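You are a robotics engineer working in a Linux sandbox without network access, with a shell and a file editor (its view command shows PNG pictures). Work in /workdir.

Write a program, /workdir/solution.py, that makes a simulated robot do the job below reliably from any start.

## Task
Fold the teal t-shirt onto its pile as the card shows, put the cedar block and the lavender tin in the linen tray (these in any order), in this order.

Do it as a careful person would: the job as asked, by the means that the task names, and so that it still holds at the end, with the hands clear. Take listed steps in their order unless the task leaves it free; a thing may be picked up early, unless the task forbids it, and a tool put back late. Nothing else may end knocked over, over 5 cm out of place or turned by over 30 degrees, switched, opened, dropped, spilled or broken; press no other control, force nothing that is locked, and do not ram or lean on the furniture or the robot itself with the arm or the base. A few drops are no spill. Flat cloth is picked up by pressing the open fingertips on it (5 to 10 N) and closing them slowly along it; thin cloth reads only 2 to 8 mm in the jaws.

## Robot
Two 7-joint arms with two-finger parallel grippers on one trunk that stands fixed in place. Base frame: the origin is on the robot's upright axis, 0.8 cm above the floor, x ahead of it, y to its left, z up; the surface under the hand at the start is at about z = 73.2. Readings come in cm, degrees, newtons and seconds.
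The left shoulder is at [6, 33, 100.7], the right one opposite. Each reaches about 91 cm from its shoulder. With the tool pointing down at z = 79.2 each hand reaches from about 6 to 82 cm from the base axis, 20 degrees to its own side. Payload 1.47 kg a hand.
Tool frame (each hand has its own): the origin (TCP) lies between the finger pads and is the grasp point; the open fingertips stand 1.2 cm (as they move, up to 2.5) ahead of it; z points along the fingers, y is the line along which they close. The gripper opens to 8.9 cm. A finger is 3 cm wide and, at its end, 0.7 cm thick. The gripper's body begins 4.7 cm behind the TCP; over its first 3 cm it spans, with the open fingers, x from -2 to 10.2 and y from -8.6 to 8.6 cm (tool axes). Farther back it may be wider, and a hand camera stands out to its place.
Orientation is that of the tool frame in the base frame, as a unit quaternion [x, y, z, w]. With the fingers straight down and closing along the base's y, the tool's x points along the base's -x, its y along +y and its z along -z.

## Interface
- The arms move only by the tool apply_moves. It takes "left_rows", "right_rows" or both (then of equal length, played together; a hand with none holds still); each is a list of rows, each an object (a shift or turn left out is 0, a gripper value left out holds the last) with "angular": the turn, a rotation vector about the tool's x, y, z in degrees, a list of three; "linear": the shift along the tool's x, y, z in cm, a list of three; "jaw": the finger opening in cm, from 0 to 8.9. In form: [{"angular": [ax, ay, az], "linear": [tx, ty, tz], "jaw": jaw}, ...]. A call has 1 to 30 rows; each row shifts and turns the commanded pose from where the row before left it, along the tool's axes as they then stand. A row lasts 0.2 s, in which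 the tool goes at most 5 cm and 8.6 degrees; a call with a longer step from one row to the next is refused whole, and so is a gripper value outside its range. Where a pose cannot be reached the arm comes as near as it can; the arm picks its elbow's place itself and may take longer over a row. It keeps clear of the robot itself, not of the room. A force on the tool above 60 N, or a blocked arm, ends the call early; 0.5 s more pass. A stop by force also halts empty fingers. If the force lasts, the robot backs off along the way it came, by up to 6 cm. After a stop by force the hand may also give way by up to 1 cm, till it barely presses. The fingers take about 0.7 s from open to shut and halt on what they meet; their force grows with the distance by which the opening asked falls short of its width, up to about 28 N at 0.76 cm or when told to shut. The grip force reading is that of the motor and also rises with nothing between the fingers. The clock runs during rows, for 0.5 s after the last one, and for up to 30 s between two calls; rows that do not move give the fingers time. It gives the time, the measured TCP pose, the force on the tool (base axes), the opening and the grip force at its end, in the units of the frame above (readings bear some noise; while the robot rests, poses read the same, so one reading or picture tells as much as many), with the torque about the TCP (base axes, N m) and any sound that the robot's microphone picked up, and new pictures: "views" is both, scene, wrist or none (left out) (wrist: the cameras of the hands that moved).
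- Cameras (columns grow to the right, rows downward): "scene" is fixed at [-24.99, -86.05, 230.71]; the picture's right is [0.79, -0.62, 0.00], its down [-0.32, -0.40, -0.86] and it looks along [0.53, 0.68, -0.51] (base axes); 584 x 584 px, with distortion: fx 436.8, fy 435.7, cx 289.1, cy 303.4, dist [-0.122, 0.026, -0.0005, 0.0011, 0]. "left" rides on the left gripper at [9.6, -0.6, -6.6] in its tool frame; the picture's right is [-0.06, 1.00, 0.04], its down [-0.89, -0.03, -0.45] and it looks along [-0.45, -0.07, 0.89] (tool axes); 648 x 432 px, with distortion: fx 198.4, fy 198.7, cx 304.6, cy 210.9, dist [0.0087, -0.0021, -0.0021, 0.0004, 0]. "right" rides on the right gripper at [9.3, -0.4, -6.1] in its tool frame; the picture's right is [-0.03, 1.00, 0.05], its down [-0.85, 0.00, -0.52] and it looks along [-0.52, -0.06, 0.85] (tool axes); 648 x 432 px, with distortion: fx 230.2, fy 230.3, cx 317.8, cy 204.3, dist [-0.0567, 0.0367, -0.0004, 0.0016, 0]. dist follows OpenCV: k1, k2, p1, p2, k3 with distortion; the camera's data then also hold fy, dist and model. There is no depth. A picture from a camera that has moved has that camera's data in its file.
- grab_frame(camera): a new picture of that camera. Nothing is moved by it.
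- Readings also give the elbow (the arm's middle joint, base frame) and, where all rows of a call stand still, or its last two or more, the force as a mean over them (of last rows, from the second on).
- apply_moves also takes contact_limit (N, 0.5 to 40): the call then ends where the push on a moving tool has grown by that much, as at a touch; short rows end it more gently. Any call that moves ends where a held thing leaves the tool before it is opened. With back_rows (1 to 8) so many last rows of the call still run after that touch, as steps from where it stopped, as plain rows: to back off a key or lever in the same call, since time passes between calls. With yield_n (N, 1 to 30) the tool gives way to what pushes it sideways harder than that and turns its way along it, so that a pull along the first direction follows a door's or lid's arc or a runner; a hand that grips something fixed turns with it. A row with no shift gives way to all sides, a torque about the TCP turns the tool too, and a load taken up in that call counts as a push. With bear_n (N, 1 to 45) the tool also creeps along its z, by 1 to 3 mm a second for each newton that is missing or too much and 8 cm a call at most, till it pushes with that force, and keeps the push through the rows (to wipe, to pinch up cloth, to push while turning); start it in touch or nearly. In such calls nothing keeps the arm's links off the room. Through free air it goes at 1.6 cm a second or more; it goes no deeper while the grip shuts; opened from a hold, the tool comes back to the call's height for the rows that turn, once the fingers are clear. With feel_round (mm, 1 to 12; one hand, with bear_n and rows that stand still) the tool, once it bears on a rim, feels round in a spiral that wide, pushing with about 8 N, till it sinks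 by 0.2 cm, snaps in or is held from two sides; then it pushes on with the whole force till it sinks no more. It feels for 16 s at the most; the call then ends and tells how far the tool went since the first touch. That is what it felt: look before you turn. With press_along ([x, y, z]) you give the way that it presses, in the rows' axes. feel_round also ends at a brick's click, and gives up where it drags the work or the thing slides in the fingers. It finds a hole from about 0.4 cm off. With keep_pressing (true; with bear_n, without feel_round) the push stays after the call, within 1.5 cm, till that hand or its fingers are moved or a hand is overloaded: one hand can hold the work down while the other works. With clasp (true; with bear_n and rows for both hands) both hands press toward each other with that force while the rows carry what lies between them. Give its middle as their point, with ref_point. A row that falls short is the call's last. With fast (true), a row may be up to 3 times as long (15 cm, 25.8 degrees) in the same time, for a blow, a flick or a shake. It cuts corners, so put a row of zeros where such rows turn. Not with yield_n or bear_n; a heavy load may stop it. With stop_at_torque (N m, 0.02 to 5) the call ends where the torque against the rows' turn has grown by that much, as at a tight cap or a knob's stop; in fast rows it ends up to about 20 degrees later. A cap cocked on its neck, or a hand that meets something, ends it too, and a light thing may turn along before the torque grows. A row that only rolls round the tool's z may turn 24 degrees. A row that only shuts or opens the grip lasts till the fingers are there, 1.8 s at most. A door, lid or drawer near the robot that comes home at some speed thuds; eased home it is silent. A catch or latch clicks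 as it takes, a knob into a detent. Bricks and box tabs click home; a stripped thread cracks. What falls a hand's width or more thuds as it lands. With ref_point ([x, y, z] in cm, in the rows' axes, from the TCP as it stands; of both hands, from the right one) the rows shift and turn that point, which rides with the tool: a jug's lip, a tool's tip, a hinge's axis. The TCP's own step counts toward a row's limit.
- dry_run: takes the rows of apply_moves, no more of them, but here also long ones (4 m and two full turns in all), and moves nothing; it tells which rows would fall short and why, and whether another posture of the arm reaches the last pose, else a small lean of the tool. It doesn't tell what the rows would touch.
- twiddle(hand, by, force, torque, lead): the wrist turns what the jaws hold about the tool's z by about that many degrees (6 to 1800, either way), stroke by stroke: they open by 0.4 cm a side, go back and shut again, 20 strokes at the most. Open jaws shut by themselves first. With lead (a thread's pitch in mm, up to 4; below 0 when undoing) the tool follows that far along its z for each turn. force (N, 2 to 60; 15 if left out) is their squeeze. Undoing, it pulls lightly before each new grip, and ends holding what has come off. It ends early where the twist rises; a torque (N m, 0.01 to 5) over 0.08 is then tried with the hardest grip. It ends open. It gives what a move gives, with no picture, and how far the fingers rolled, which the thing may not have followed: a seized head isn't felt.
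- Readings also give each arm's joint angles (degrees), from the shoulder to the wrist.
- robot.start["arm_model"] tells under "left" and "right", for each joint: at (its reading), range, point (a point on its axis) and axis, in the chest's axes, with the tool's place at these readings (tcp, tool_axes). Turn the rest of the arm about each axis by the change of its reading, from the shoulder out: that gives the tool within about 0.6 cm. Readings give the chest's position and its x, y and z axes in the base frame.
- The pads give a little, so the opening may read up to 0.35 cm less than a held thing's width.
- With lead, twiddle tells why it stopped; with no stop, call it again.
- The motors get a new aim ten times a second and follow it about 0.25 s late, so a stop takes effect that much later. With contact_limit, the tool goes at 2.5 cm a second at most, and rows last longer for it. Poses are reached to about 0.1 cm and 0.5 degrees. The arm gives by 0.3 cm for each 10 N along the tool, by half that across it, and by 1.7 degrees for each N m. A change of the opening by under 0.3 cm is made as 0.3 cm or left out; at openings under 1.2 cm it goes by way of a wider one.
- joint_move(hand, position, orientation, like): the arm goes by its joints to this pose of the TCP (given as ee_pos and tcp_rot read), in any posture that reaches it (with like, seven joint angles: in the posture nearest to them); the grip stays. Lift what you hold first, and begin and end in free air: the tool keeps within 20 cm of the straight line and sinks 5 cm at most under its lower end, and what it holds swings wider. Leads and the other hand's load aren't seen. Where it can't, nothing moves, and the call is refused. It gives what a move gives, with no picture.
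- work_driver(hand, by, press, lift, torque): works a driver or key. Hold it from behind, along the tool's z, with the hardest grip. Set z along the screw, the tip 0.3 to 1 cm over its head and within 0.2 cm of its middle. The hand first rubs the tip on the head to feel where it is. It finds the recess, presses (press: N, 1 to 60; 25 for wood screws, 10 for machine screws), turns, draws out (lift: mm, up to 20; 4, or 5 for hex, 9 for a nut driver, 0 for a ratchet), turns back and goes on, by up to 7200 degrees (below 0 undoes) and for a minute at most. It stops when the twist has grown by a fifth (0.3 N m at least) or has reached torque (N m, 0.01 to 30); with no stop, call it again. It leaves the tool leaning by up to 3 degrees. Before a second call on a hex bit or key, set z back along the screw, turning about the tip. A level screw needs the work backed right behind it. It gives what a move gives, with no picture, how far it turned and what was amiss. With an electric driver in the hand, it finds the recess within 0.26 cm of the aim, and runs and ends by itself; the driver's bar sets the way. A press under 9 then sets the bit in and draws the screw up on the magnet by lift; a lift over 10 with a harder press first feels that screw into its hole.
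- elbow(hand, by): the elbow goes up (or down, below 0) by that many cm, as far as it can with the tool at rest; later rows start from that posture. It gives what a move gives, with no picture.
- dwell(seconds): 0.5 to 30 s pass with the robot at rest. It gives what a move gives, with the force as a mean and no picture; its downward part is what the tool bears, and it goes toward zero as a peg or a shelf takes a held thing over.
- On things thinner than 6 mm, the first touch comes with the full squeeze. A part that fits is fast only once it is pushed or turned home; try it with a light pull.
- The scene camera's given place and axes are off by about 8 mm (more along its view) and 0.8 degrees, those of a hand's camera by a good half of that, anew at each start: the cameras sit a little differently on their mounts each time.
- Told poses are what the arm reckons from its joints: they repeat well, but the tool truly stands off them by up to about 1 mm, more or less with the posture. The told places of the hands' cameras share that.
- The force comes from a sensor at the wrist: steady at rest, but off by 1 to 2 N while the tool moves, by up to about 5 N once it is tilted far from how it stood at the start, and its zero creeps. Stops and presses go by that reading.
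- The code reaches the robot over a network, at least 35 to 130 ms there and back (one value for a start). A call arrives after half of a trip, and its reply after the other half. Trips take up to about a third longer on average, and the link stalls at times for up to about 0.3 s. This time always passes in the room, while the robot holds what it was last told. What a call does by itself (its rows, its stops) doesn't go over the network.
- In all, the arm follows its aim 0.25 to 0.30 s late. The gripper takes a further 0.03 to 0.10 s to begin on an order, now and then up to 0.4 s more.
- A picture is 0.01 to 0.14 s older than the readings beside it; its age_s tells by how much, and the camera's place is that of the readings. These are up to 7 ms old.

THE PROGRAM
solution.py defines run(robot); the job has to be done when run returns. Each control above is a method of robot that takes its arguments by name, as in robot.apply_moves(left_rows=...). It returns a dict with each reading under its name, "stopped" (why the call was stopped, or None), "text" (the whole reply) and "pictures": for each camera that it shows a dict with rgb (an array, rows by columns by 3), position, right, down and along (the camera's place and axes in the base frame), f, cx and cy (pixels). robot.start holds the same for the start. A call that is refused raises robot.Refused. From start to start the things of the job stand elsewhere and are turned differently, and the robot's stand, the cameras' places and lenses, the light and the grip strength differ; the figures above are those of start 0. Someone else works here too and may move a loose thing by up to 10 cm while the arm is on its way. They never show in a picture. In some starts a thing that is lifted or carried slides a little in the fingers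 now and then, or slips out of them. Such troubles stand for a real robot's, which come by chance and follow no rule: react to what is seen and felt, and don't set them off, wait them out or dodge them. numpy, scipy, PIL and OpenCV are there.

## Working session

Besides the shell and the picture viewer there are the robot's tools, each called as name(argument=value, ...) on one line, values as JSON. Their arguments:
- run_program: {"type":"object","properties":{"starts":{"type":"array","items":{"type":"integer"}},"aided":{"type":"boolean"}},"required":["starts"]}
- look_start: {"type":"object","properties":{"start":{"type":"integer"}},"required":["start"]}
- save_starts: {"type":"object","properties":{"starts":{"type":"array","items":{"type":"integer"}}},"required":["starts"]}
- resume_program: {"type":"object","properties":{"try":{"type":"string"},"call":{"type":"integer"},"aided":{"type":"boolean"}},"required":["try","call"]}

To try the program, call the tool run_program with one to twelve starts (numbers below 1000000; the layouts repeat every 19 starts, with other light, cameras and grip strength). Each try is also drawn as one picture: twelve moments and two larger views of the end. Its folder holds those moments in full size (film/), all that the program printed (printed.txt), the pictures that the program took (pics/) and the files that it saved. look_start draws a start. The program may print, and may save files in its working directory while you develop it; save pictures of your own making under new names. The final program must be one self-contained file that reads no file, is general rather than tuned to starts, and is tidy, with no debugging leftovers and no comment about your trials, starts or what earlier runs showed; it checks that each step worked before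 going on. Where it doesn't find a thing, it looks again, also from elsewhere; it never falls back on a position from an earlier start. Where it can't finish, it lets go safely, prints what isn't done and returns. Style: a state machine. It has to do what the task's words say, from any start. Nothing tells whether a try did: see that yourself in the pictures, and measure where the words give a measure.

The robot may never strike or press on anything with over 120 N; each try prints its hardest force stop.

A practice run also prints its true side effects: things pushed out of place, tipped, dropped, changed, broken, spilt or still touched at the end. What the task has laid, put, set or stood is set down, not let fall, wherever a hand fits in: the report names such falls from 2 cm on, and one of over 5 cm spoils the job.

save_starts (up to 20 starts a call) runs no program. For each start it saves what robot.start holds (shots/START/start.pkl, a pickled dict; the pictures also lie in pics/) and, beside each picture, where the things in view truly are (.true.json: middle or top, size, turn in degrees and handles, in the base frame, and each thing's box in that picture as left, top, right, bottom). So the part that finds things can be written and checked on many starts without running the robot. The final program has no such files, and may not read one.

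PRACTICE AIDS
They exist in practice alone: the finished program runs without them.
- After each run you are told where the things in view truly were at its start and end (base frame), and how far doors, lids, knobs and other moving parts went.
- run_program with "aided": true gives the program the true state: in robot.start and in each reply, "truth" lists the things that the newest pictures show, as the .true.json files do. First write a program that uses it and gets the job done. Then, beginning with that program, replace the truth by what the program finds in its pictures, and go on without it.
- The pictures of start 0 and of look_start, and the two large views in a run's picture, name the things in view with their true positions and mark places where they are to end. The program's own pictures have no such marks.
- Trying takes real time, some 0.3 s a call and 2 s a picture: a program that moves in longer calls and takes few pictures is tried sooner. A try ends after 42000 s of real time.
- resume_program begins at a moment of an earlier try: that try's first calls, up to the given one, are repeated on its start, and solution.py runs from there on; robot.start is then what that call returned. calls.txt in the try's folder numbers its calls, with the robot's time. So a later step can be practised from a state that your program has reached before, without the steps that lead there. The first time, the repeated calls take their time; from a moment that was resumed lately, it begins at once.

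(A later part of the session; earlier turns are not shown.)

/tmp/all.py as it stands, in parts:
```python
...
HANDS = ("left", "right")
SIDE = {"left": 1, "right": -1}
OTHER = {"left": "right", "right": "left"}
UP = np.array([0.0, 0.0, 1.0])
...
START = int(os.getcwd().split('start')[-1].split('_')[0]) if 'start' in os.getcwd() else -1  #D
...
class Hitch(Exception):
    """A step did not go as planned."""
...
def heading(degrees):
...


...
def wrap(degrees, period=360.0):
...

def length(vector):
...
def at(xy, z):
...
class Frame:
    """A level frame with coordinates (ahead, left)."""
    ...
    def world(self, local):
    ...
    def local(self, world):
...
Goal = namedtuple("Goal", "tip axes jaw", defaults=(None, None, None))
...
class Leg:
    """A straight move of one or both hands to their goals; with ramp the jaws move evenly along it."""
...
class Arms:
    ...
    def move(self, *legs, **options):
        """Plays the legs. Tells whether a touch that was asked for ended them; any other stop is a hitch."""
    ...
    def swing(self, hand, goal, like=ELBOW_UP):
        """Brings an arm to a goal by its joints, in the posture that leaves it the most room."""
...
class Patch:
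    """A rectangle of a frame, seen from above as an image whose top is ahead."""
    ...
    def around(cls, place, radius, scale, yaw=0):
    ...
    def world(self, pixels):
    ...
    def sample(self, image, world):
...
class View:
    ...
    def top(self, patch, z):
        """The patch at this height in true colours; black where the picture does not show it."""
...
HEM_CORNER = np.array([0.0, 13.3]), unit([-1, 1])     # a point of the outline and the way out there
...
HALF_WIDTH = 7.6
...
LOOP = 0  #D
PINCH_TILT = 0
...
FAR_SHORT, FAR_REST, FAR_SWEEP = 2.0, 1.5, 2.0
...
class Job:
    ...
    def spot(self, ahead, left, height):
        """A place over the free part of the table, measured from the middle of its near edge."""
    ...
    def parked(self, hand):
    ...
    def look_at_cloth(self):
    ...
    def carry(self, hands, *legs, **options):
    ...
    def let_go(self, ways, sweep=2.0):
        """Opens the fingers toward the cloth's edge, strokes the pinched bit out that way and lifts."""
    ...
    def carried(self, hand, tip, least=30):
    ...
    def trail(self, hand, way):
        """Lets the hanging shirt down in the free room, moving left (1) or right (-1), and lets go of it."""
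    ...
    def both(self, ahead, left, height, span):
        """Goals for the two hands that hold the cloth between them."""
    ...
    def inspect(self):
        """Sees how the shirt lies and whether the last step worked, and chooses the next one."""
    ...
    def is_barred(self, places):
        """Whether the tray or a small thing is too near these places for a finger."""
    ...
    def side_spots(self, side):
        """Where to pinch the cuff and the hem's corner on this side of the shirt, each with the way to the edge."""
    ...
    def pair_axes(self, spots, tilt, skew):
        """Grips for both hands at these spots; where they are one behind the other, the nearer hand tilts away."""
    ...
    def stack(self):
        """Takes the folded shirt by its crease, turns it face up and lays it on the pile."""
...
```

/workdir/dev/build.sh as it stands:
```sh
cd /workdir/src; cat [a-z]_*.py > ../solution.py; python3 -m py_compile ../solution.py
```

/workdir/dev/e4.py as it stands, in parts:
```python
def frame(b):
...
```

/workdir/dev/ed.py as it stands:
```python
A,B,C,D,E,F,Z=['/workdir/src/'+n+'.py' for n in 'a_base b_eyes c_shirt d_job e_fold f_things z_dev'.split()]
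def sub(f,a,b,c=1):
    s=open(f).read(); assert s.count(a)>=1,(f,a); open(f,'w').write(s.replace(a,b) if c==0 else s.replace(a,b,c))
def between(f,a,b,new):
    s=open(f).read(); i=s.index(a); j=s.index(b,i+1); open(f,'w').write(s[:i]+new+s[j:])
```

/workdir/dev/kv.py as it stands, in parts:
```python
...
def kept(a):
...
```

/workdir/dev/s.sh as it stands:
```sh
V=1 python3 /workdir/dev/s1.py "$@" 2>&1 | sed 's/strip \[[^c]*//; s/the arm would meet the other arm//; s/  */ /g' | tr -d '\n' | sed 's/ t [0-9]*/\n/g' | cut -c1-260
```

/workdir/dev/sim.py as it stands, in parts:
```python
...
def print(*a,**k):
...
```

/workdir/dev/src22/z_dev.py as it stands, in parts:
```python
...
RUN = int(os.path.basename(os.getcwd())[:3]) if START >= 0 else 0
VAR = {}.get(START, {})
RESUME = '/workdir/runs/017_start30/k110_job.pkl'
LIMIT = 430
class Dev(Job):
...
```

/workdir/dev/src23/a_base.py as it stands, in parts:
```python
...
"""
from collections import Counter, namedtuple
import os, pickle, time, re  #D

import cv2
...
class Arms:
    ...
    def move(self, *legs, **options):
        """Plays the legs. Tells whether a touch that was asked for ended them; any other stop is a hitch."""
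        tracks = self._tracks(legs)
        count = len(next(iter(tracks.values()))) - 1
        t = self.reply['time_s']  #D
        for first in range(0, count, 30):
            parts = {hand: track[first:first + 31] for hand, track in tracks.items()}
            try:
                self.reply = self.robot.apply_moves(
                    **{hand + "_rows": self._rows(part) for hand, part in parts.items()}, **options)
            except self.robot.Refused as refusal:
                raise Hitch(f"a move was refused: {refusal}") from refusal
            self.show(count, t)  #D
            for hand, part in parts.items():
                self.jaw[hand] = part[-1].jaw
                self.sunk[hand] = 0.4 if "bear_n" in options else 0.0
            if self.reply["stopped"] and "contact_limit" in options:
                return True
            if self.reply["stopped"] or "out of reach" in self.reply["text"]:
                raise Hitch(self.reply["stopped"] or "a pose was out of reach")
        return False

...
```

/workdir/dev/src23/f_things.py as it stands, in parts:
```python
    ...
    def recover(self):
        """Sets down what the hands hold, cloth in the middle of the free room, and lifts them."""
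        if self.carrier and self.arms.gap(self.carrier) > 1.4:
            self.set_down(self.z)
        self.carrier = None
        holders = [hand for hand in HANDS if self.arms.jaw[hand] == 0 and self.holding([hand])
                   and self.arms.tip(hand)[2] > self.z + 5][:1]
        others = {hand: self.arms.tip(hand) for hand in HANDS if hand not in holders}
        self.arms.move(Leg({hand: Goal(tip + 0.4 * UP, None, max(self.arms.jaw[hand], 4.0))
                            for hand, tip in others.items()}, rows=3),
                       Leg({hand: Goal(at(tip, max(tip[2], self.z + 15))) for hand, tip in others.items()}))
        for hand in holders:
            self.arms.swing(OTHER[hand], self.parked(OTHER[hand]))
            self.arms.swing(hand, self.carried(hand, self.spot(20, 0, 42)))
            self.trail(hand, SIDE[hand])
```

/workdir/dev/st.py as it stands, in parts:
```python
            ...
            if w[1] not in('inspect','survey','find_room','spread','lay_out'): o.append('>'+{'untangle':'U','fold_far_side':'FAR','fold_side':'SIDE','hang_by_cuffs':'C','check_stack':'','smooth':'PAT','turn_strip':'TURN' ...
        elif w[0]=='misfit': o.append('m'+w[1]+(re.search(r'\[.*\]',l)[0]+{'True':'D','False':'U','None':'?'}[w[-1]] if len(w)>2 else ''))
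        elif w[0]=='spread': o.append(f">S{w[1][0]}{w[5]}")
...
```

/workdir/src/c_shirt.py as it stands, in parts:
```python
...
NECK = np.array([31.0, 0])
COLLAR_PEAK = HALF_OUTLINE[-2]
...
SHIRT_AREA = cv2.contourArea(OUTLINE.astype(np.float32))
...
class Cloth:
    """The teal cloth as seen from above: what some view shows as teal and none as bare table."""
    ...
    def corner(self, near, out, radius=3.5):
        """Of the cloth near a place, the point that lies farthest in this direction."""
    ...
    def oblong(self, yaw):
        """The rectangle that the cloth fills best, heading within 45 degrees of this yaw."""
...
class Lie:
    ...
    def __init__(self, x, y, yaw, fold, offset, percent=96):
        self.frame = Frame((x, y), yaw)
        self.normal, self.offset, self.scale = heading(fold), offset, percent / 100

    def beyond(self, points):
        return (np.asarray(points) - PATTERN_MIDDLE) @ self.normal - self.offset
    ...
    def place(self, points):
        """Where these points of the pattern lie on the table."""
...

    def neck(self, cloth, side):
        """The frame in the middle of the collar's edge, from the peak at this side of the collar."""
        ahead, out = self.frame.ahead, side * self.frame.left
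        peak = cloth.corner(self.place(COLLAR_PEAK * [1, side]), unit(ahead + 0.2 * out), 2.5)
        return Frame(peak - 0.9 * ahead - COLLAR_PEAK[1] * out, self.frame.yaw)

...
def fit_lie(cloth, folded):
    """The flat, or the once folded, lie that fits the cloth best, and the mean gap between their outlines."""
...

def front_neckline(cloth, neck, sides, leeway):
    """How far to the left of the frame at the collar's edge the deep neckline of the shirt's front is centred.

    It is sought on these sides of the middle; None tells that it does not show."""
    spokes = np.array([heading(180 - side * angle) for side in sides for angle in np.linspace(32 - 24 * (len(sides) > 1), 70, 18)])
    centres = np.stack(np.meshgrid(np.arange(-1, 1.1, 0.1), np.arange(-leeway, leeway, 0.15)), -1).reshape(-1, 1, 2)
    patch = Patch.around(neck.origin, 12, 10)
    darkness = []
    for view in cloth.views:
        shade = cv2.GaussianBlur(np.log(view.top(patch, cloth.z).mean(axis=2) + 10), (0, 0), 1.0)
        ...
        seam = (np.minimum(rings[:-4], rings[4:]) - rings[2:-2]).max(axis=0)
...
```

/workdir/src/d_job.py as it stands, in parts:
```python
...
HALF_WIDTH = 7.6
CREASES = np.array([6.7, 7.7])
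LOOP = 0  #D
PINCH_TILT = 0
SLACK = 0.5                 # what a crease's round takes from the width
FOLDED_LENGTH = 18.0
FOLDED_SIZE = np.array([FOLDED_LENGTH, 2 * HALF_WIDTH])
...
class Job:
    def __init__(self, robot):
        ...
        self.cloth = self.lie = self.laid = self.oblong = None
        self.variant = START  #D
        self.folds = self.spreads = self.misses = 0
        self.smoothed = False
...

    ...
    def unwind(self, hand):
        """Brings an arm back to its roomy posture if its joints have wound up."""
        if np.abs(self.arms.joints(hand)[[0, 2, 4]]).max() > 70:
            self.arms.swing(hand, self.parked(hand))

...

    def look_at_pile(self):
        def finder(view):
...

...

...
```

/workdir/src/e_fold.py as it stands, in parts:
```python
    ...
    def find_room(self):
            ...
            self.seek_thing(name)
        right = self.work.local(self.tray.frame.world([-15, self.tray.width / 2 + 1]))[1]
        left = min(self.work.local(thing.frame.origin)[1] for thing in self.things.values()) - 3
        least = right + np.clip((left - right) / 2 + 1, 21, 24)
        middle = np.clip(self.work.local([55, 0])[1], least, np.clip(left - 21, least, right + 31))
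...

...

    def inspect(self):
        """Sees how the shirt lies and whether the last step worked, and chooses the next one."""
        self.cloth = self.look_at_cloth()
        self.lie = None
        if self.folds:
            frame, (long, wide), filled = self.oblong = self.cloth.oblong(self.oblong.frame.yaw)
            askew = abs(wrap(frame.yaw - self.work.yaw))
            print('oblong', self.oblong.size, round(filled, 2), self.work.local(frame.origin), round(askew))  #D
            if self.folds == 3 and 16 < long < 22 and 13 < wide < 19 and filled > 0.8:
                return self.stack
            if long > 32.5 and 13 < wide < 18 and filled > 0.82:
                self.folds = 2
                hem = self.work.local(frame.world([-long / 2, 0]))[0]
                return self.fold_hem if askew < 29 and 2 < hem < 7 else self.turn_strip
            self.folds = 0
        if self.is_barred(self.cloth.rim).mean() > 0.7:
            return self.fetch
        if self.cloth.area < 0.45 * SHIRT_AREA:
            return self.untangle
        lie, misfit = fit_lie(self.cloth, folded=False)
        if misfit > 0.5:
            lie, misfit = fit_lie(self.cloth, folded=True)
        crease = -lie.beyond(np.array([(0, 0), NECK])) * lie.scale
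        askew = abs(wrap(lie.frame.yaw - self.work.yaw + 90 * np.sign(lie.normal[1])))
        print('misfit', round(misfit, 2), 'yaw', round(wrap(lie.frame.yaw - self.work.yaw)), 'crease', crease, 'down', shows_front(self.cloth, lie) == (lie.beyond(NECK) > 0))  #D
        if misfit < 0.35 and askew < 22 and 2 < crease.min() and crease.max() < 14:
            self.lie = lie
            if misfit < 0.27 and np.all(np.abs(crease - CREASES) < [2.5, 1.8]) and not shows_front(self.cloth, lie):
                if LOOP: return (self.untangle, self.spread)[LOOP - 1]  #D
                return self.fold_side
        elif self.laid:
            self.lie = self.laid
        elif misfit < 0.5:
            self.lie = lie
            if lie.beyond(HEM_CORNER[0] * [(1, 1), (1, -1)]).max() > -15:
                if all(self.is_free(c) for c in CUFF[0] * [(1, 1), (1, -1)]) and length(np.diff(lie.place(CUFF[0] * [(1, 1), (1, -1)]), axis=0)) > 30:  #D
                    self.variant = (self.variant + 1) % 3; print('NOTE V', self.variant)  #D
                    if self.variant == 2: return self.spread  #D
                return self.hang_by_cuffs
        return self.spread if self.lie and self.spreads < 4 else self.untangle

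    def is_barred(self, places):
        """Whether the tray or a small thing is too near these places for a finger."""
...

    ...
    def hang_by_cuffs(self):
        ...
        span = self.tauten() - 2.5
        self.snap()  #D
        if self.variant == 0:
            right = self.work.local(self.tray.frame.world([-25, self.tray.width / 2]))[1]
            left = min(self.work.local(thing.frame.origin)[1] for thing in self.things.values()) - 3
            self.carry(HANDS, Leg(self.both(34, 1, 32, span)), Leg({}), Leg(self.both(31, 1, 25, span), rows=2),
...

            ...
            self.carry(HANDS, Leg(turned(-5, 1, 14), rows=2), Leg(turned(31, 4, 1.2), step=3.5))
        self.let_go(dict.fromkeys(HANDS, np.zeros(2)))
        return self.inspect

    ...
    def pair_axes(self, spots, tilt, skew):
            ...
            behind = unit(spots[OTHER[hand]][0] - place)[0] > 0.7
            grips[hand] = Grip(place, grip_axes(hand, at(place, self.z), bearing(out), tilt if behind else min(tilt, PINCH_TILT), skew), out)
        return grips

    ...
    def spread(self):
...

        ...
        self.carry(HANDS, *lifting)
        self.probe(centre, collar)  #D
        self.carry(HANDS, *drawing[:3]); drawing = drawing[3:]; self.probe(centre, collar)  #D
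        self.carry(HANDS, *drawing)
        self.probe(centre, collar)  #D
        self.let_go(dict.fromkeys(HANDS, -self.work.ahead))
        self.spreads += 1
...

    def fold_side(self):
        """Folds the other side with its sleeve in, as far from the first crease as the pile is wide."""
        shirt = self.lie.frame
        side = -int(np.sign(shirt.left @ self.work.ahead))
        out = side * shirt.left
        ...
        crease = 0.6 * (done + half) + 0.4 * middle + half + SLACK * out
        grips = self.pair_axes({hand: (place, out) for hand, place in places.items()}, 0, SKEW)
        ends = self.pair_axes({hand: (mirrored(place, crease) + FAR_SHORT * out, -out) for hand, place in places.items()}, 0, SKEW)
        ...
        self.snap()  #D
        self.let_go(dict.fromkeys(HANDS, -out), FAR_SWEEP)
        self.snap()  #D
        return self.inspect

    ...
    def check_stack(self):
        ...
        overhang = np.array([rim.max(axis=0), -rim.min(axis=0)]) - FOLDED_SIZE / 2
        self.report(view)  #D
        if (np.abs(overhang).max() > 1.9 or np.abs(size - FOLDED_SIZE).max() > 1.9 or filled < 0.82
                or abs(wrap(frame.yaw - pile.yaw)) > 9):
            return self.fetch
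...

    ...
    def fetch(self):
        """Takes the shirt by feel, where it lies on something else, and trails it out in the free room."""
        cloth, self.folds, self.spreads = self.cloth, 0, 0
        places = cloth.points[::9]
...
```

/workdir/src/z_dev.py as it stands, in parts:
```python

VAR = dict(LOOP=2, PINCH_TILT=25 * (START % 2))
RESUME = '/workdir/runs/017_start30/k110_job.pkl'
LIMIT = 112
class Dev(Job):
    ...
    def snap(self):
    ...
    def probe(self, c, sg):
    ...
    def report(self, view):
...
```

View /workdir/view/a.png

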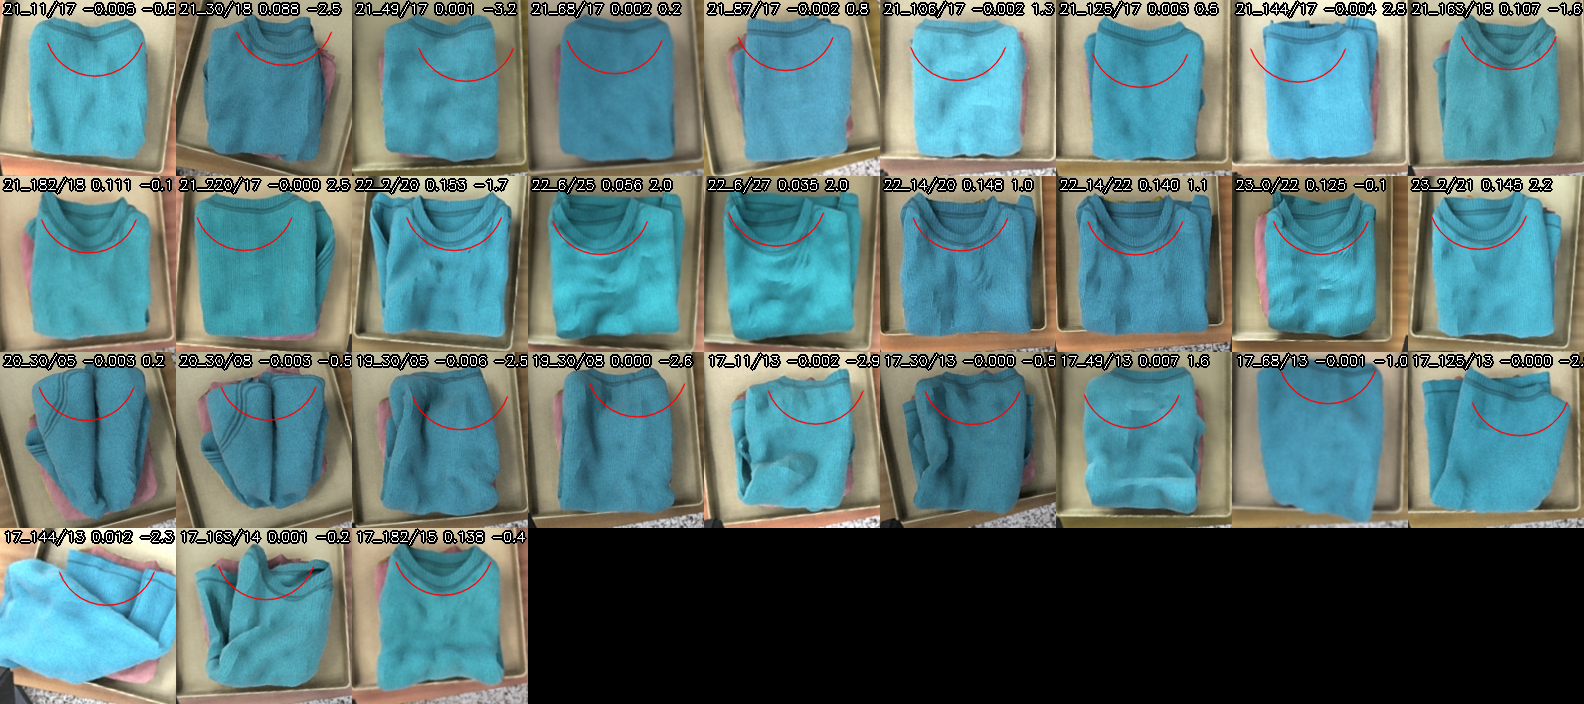

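```bash
cd /workdir/dev; cat > e26.py <<'E'
from ed import *
s=open(C).read(); i=s.index('def front_neckline')
open(C,'w').write(s[:i]+'''def front_neckline(cloth, neck, angles, leeway):
    """How dark the deep neckline of the shirt's front shows at these angles round the neck, and how far off centre."""
    spokes = np.array([heading(180 - angle) for angle in angles])
    centres = np.stack(np.meshgrid(*(np.arange(-way, way, 0.12) for way in leeway)), -1).reshape(-1, 1, 2)
    patch = Patch.around(neck.origin, 12, 10)
    darkness = np.zeros(len(centres))
    for view in cloth.views:
        shade = cv2.GaussianBlur(np.log(view.top(patch, cloth.z).mean(axis=2) + 10), (0, 0), 1.0)
        rings = np.array([patch.sample(shade, neck.world(centres + radius * spokes))
                          for radius in np.arange(4.4, 6.1, 0.27)])
        seam = (np.minimum(rings[:-4], rings[4:]) - rings[2:-2]).max(axis=0)
        darkness = np.maximum(darkness, np.percentile(seam, 25, axis=1))
    return darkness.max(), centres[np.argmax(darkness), 0, 1]


''')
sub(A,'''            if self.reply["stopped"] or "out of reach" in self.reply["text"]:
                raise Hitch(self.reply["stopped"] or "a pose was out of reach")
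''','''            if self.reply["stopped"]:
                raise Hitch(self.reply["stopped"])
            if "out of reach" in self.reply["text"] and any(
                    length(self.tip(hand) - part[-1].tip) > 1.5 for hand, part in parts.items()):
                raise Hitch("a pose was out of reach")
''')
sub(D,'[[0, 2, 4]]).max() > 70','[[0, 2, 4]]).max() > 55')
sub(D,'PINCH_TILT = 0','PINCH_TILT = 15'); sub(E,'tilt if behind else min(tilt, PINCH_TILT)','tilt if behind else min(tilt, PINCH_TILT)')
sub(D,'        self.variant = START  #D\n','')
between(E,'    def inspect','    def is_barred','''    def inspect(self):
        """Sees how the shirt lies, and so whether the last step worked, and chooses the next one."""
        self.cloth, self.lie = self.look_at_cloth(), None
        if self.is_barred(self.cloth.rim).mean() > 0.7:
            return self.fetch
        if self.folds:
            return self.judge_folds
        return self.judge_lie if self.cloth.area > 0.45 * SHIRT_AREA else self.untangle

    def judge_folds(self):
        """Goes on folding if the shirt is an oblong of the size that its folds should give, else begins anew."""
        frame, (long, wide), filled = self.oblong = self.cloth.oblong(self.oblong.frame.yaw)
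        askew = abs(wrap(frame.yaw - self.work.yaw))
        print('oblong', self.oblong.size, round(filled, 2), self.work.local(frame.origin), round(askew))  #D
        if self.folds == 3 and 16 < long < 22 and 13 < wide < 19 and filled > 0.8:
            return self.stack
        if long > 31 and 13 < wide < 18 and filled > 0.82:
            self.folds = 2
            hem = self.work.local(frame.world([-long / 2, 0]))[0]
            return self.fold_hem if askew < 29 and 2 < hem < 7 else self.turn_strip
        self.folds = 0
        return self.judge_lie

    def judge_lie(self):
        """Fits the shirt's pattern to the cloth, and chooses the step that brings it nearer to flat and face down."""
        lie, misfit = fit_lie(self.cloth, folded=False)
        if misfit > 0.5:
            lie, misfit = fit_lie(self.cloth, folded=True)
        creases = -lie.beyond(np.array([(0, 0), NECK]))
        askew = abs(wrap(lie.frame.yaw - self.work.yaw - 90 * lie.open_side))
        print('misfit', round(misfit, 2), 'yaw', round(wrap(lie.frame.yaw - self.work.yaw)), 'crease', creases)  #D
        if misfit < 0.35 and askew < 22 and 2 < creases.min() and creases.max() < 14:
            self.lie = lie
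            if misfit < 0.3 and self.is_well_spread():
                return self.fold_side
        elif self.laid:
            self.lie = self.laid
        elif misfit < 0.5:
            self.lie = lie
            if lie.beyond(HEM_CORNER[0] * [(1, 1), (1, -1)]).max() > -15:
                return self.hang_by_cuffs
        return self.spread if self.lie and self.spreads < 4 else self.untangle

    def first_crease(self):
        """The neck of the spread shirt, and the places of its first crease near the hem and near the collar."""
        shirt, side = self.lie.frame, self.lie.open_side
        alongs = np.arange(2.0, 29)
        edge = [shirt.local(self.cloth.edge(shirt.world([along, 0]), -side * shirt.left))[1] for along in alongs]
        ends = np.column_stack([CREASE_ALONG, np.polyval(np.polyfit(alongs, edge, 1), CREASE_ALONG)])
        return self.lie.neck(self.cloth), shirt.world(ends)

    def is_well_spread(self):
        """Whether the shirt lies face down, with its first crease where it belongs."""
        neck, (at_hem, at_collar) = self.first_crease()
        out = self.lie.open_side * neck.left
        darkness, _ = front_neckline(self.cloth, neck, self.lie.open_side * np.linspace(32, 70, 18), (1, 1))
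        hem_width = length(self.cloth.edge(at_hem + 5 * out, out) - at_hem)
        print('NOTE', 'UD'[int(darkness < 0.055)], round(hem_width, 1), round((neck.origin - at_collar) @ out, 1))  #D
        return darkness < 0.055 and 17 < hem_width < 22.5 and abs((neck.origin - at_collar) @ out - HALF_WIDTH) < 1.6

''')
sub(E,"        if LOOP","        if LOOP",0) if 'if LOOP' in open(E).read() else None
sub(C,'''    def neck(self, cloth, side):
        """The frame in the middle of the collar's edge, from the peak at this side of the collar."""
        ahead, out = self.frame.ahead, side * self.frame.left
        peak = cloth.corner(self.place(COLLAR_PEAK * [1, side]),''','''    def neck(self, cloth):
        """The frame in the middle of the collar's edge, from the collar's peak on the open side."""
        ahead, out = self.frame.ahead, self.open_side * self.frame.left
        peak = cloth.corner(self.place(COLLAR_PEAK * [1, self.open_side]),''')
sub(C,'''percent / 100
''','''percent / 100
        self.open_side = 1 if self.normal[1] < 0 else -1
''')
between(E,'''        shirt = self.lie.frame
        side = -int(''','''        grips = self.pair_axes({hand: (place, out)''','''        shirt, side = self.lie.frame, self.lie.open_side
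        out = side * shirt.left
        neck, done = self.first_crease()
        places = dict(zip(HANDS[::side], (place for place, _ in self.side_spots(side))))
        surplus = (neck.origin - done[1]) @ out - HALF_WIDTH
        crease = done + (STRIP_WIDTHS + 0.6 * surplus)[:, None] * out
''')
sub(D,'CREASES = np.array([6.7, 7.7])','CREASE_ALONG = np.array([2.0, 30.0])\nSTRIP_WIDTHS = np.array([13.9, 15.9])')
between(D,'SLACK = 0.5','FOLDED_LENGTH','')
between(E,'''        self.snap()  #D
        if self.variant == 0:''','''        self.let_go(dict.fromkeys(HANDS, np.zeros(2)))''','''        right, left = self.room()
        middle = min(max((left + right) / 2, right + 24.5), left - 20.5)
        self.carry(HANDS, Leg(self.both(34, 1, 32, span)), Leg({}), Leg(self.both(31, 1, 25, span), rows=2),
                   Leg(self.both(6, middle, 1.2, span), step=3.5))
''')
sub(E,'''        right = self.work.local(self.tray.frame.world([-15, self.tray.width / 2 + 1]))[1]
        left = min(self.work.local(thing.frame.origin)[1] for thing in self.things.values()) - 3
''','''        right, left = self.room()
''')
sub(D,'''    def look_at_pile''','''    def room(self):
        """How far the table is free to the right and to the left of the work's middle."""
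        return (self.work.local(self.tray.frame.world([-15, self.tray.width / 2 + 1]))[1],
                min(self.work.local(thing.frame.origin)[1] for thing in self.things.values()) - 3)

    def look_at_pile''')
sub(E,'''        self.probe(centre, collar)  #D
        self.carry(HANDS, *drawing[:3]); drawing = drawing[3:]; self.probe(centre, collar)  #D
        self.carry(HANDS, *drawing)
        self.probe(centre, collar)  #D
''','''        self.carry(HANDS, *drawing)
''')
sub(E,'''        self.snap()  #D
        self.let_go(dict.fromkeys(HANDS, -out), FAR_SWEEP)
        self.snap()  #D
''','''        self.let_go(dict.fromkeys(HANDS, -out), FAR_SWEEP)
''')
sub(E,'''        self.report(view)  #D
''','''        neck = Frame(self.cloth.edge(frame.origin, frame.ahead) - 0.5 * frame.ahead, frame.yaw)
        darkness, off_centre = front_neckline(self.cloth, neck, np.linspace(-70, 70, 36), (1.5, 3.5))
        self.report(view); print('NOTE neck', round(darkness, 2), round(off_centre, 1))  #D
''')
sub(E,'''pile.yaw)) > 9):''','''pile.yaw)) > 9 or darkness < 0.025 or abs(off_centre) > 1.9):''')
sub(E,'cloth, self.folds, self.spreads = self.cloth, 0, 0','cloth, self.folds, self.spreads, self.laid = self.cloth, 0, 0, None')
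s=open(F).read(); i=s.index('        others = {hand')
open(F,'w').write(s[:i]+'''        for hand in [hand for hand in HANDS if hand not in holders]:
            tip = self.arms.tip(hand)
            with suppress(Hitch):
                self.arms.move(Leg({hand: Goal(tip + 0.4 * UP, None, max(self.arms.jaw[hand], 4.0))}, rows=3),
                               Leg({hand: Goal(at(tip, max(tip[2], self.z + 15)))}))
        for hand in holders:
            self.arms.swing(OTHER[hand], self.parked(OTHER[hand]))
            self.arms.swing(hand, self.carried(hand, self.spot(20, 0, 42)))
            self.trail(hand, SIDE[hand])


''')
sub(A,'from collections import Counter, namedtuple\n','from collections import Counter, namedtuple\nfrom contextlib import suppress\n')
sub(Z,'VAR = dict(LOOP=2, PINCH_TILT=25 * (START % 2))','VAR = {}'); sub(Z,'LIMIT = 112','LIMIT = 430')
sub('/workdir/dev/st.py',"""+{'True':'D','False':'U','None':'?'}[w[-1]]""","")
E
python3 e26.py; sh build.sh; sed -i "s/o.append('m'+w\[1\]+(re.search.*$/o.append('m'+w[1])/" st.py; sh s.sh fold_side+ cuffs- | cut -c1-150; python3 - <<'E'
import sys; sys.path.insert(0,'/workdir/dev')
from kv import *
import lib
for n,k in kept('24_2[3468]/cloth@1:6'):
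    j=Job.__new__(Job); views,j.work,j.z,_=k; j.cloth=Cloth(views,Patch(j.work,(-5,48),(-70,70),5),j.z+.3); j.laid=j.lie=None; j.spreads=0
    lib.print=lambda *a:print(*a,end=' '); print(n,end=' '); print(j.judge_lie().__name__)
E
```

```text
fold_side+ (45, -10, -6) ins clear 4 body 32 wind [27 30 29 68]
fold_side+ (50, -10, 6) ins clear 4 body 33 wind [25 35 36 73]
fold_side+ (45, 0, 7) ins clear 2 body 31 wind [24 18 28 62]
fold_side+ (50, 0, -7) ins clear 4 body 33 wind [20 21 29 73]
fold_side+ (45, 12, -5) ins clear 2 body 30 wind [36 30 34 71]
fold_side+ (50, 12, 5) ins clear 3 body 33 wind [23 35 34 63]
cuffs- (45, -10, -6) span 44.0 ins clear 18 body 27 wind [31 64 31 72]
cuffs- (50, -10, 6) span 44.0 ins clear 14 body 32 wind [37 57 36 83]
cuffs- (45, 0, 7) span 44.0 ins clear 17 body 24 wind [27 50 24 73]
cuffs- (50, 0, -7) span 44.0 ins clear 17 body 20 wind [50 66 28 67]
cuffs- (45, 12, -5) span 44.0 ins clear 17 body 29 wind [ 95 117 42 79]
cuffs- (50, 12, 5) span 44.0 ins clear 6 body 30 wind [ 33 54 69 106]
23/09_cloth misfit 0.19 yaw 139 crease [-8.1 15.6] hang_by_cuffs
23/11_cloth misfit 0.33 yaw -180 crease [116.3  86. ] spread
23/13_cloth misfit 0.25 yaw -88 crease [6.1 9.1] NOTE U 17.4 7.7 spread
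23/15_cloth misfit 0.23 yaw -94 crease [6.9 9.8] NOTE D 18.2 7.0 fold_side
23/17_cloth misfit 0.14 yaw 0 crease [25.5 -5.5] spread
24/09_cloth misfit 0.27 yaw 148 crease [-14.4  12.5] hang_by_cuffs
24/12_cloth misfit 0.18 yaw -3 crease [25.3 -5.7] spread
24/14_cloth misfit 0.28 yaw -88 crease [7.2 6.3] NOTE D 19.2 7.8 fold_side
24/16_cloth misfit 0.18 yaw -89 crease [5.4 5.8] NOTE U 16.9 4.6 spread
24/18_cloth misfit 0.13 yaw -92 crease [4.6 5.9] NOTE D 17.6 5.4 spread
26/09_cloth misfit 0.16 yaw 53 crease [11.7 -7.8] hang_by_cuffs
26/11_cloth misfit 0.13 yaw 5 crease [25.6 -5.3] spread
26/13_cloth misfit 0.28 yaw 86 crease [9.8 8.9] NOTE D 20.5 9.2 fold_side
26/15_cloth misfit 0.22 yaw 88 crease [8.1 8.5] NOTE U 19.3 6.1 spread
26/17_cloth misfit 0.22 yaw 94 crease [5.9 9. ] NOTE D 17.7 6.8 fold_side
28/09_cloth misfit 0.23 yaw 1 crease [115.8  86.4] spread
28/11_cloth misfit 0.13 yaw 90 crease [6.4 8.4] NOTE U 19.5 8.7 spread
28/13_cloth misfit 0.17 yaw 96 crease [4.4 8.8] NOTE D 16.4 7.9 spread
28/15_cloth misfit 0.15 yaw -2 crease [26.9 -4.1] spread
28/17_cloth misfit 0.1 yaw -91 crease [5.6 7.7] NOTE D 18.6 8.0 fold_side
```

```bash
cd /workdir; ls; wc -l src/*.py; cat src/z_dev.py
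```

```text
__pycache__
dev
pics
runs
shots
solution.py
src
start0
view
  273 src/a_base.py
  253 src/b_eyes.py
  160 src/c_shirt.py
  268 src/d_job.py
  434 src/e_fold.py
  114 src/f_things.py
   54 src/z_dev.py
 1556 total


VAR = {}
RESUME = '/workdir/runs/017_start30/k110_job.pkl'
LIMIT = 430
class Dev(Job):
    def truth(self):
        for t in self.robot.dry_run(left_rows=[{}]).get('truth', []):
            if 'teal' in t['name']:
                print('  TRUE top', round(t['top_z'] - self.z, 1))
                self.true = t
    def look_at_cloth(self):
        cloth = Job.look_at_cloth(self); self.truth()
        return cloth
    def snap(self):
        keep('snap', ([self.view(h) for h in HANDS], self.work, self.z, [self.arms.tip(h) for h in HANDS]))
    def probe(self, c, sg):
        self.snap()
        for t in self.robot.dry_run(left_rows=[{}]).get('truth', []):
            if 'teal' in t['name']:
                f = lambda p: np.array([self.work.local(p)[0] - c, self.work.local(p)[1] * sg, p[2] - self.z])
                print('  PROBE tips', *[f(self.arms.tip(h)) for h in HANDS[::sg]], 'own', *[f(p) for p in t['own_corners']], 'neck', f(t['neck']))
    def report(self, view):
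        keep('final', ([view], self.work, self.pile.top + 1.2, None))
        cloth = self.cloth
        rim = self.pile.frame.local(cloth.rim); ob = cloth.oblong(self.pile.frame.yaw)
        print('on pile', rim.min(axis=0), rim.max(axis=0), ob.size, round(ob.filled, 2), 'yaw', round(wrap(ob.frame.yaw - self.pile.frame.yaw))); self.true = None; self.truth()
        if self.true: print('  corners', self.pile.frame.local(np.array(self.true['corners'])).round(1).tolist(), 'neck', self.pile.frame.local(self.true['neck']))
        if self.smoothed:
            keep('pair', ([self.look({'right': camera_at(at(self.pile.frame.world([0, l]), self.z + 28), self.pile.frame.yaw)})[0] for l in (-5, 5)], self.pile, self.true))
            keep('side', self.look({"right": camera_at(at(self.pile.frame.world([-2, 22]), self.z + 17), self.pile.frame.yaw - 80, 75), 'left': self.parked('left')}, ['right']))

def run(robot):
    import traceback, __main__
    globals().update(VAR); print('VAR', VAR)
    j = Dev(robot); state = anchor = j.survey; n = 0
    try:
        if robot.start['time_s'] > 1:
            for k, v in list(globals().items()):
                if isinstance(v, type): setattr(__main__, k, v)
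            vars(j).update(pickle.load(open(RESUME, 'rb'))); j.table = Patch(j.work, (-5, 48), (-70, 70), 5); state = j.inspect
        while state and state != j.take_stock and n < 80 and j.arms.reply['time_s'] < LIMIT + 150 * (anchor == j.take_stock or state in (j.smooth, j.check_stack)):
            print('STATE', state.__name__, 't', j.arms.reply['time_s']); n += 1
            if state in (j.find_room, j.inspect, j.take_stock): anchor = state
            if state != j.inspect and START >= 0 and j.tray: keep_ = KEPT[0]; KEPT[0] = 99 + n; keep('job', {k: v for k, v in vars(j).items() if k not in ('robot', 'arms', 'cloth', 'table')}); KEPT[0] = keep_
            try:
                state = state()
            except Hitch as e:
                print('HITCH', e); state = anchor
                try: j.recover()
                except Hitch as e: print('HITCH2', e)
    except Exception as e:
        print('CRASH', traceback.format_exc(-3))
    print(' ' * 2500)
```

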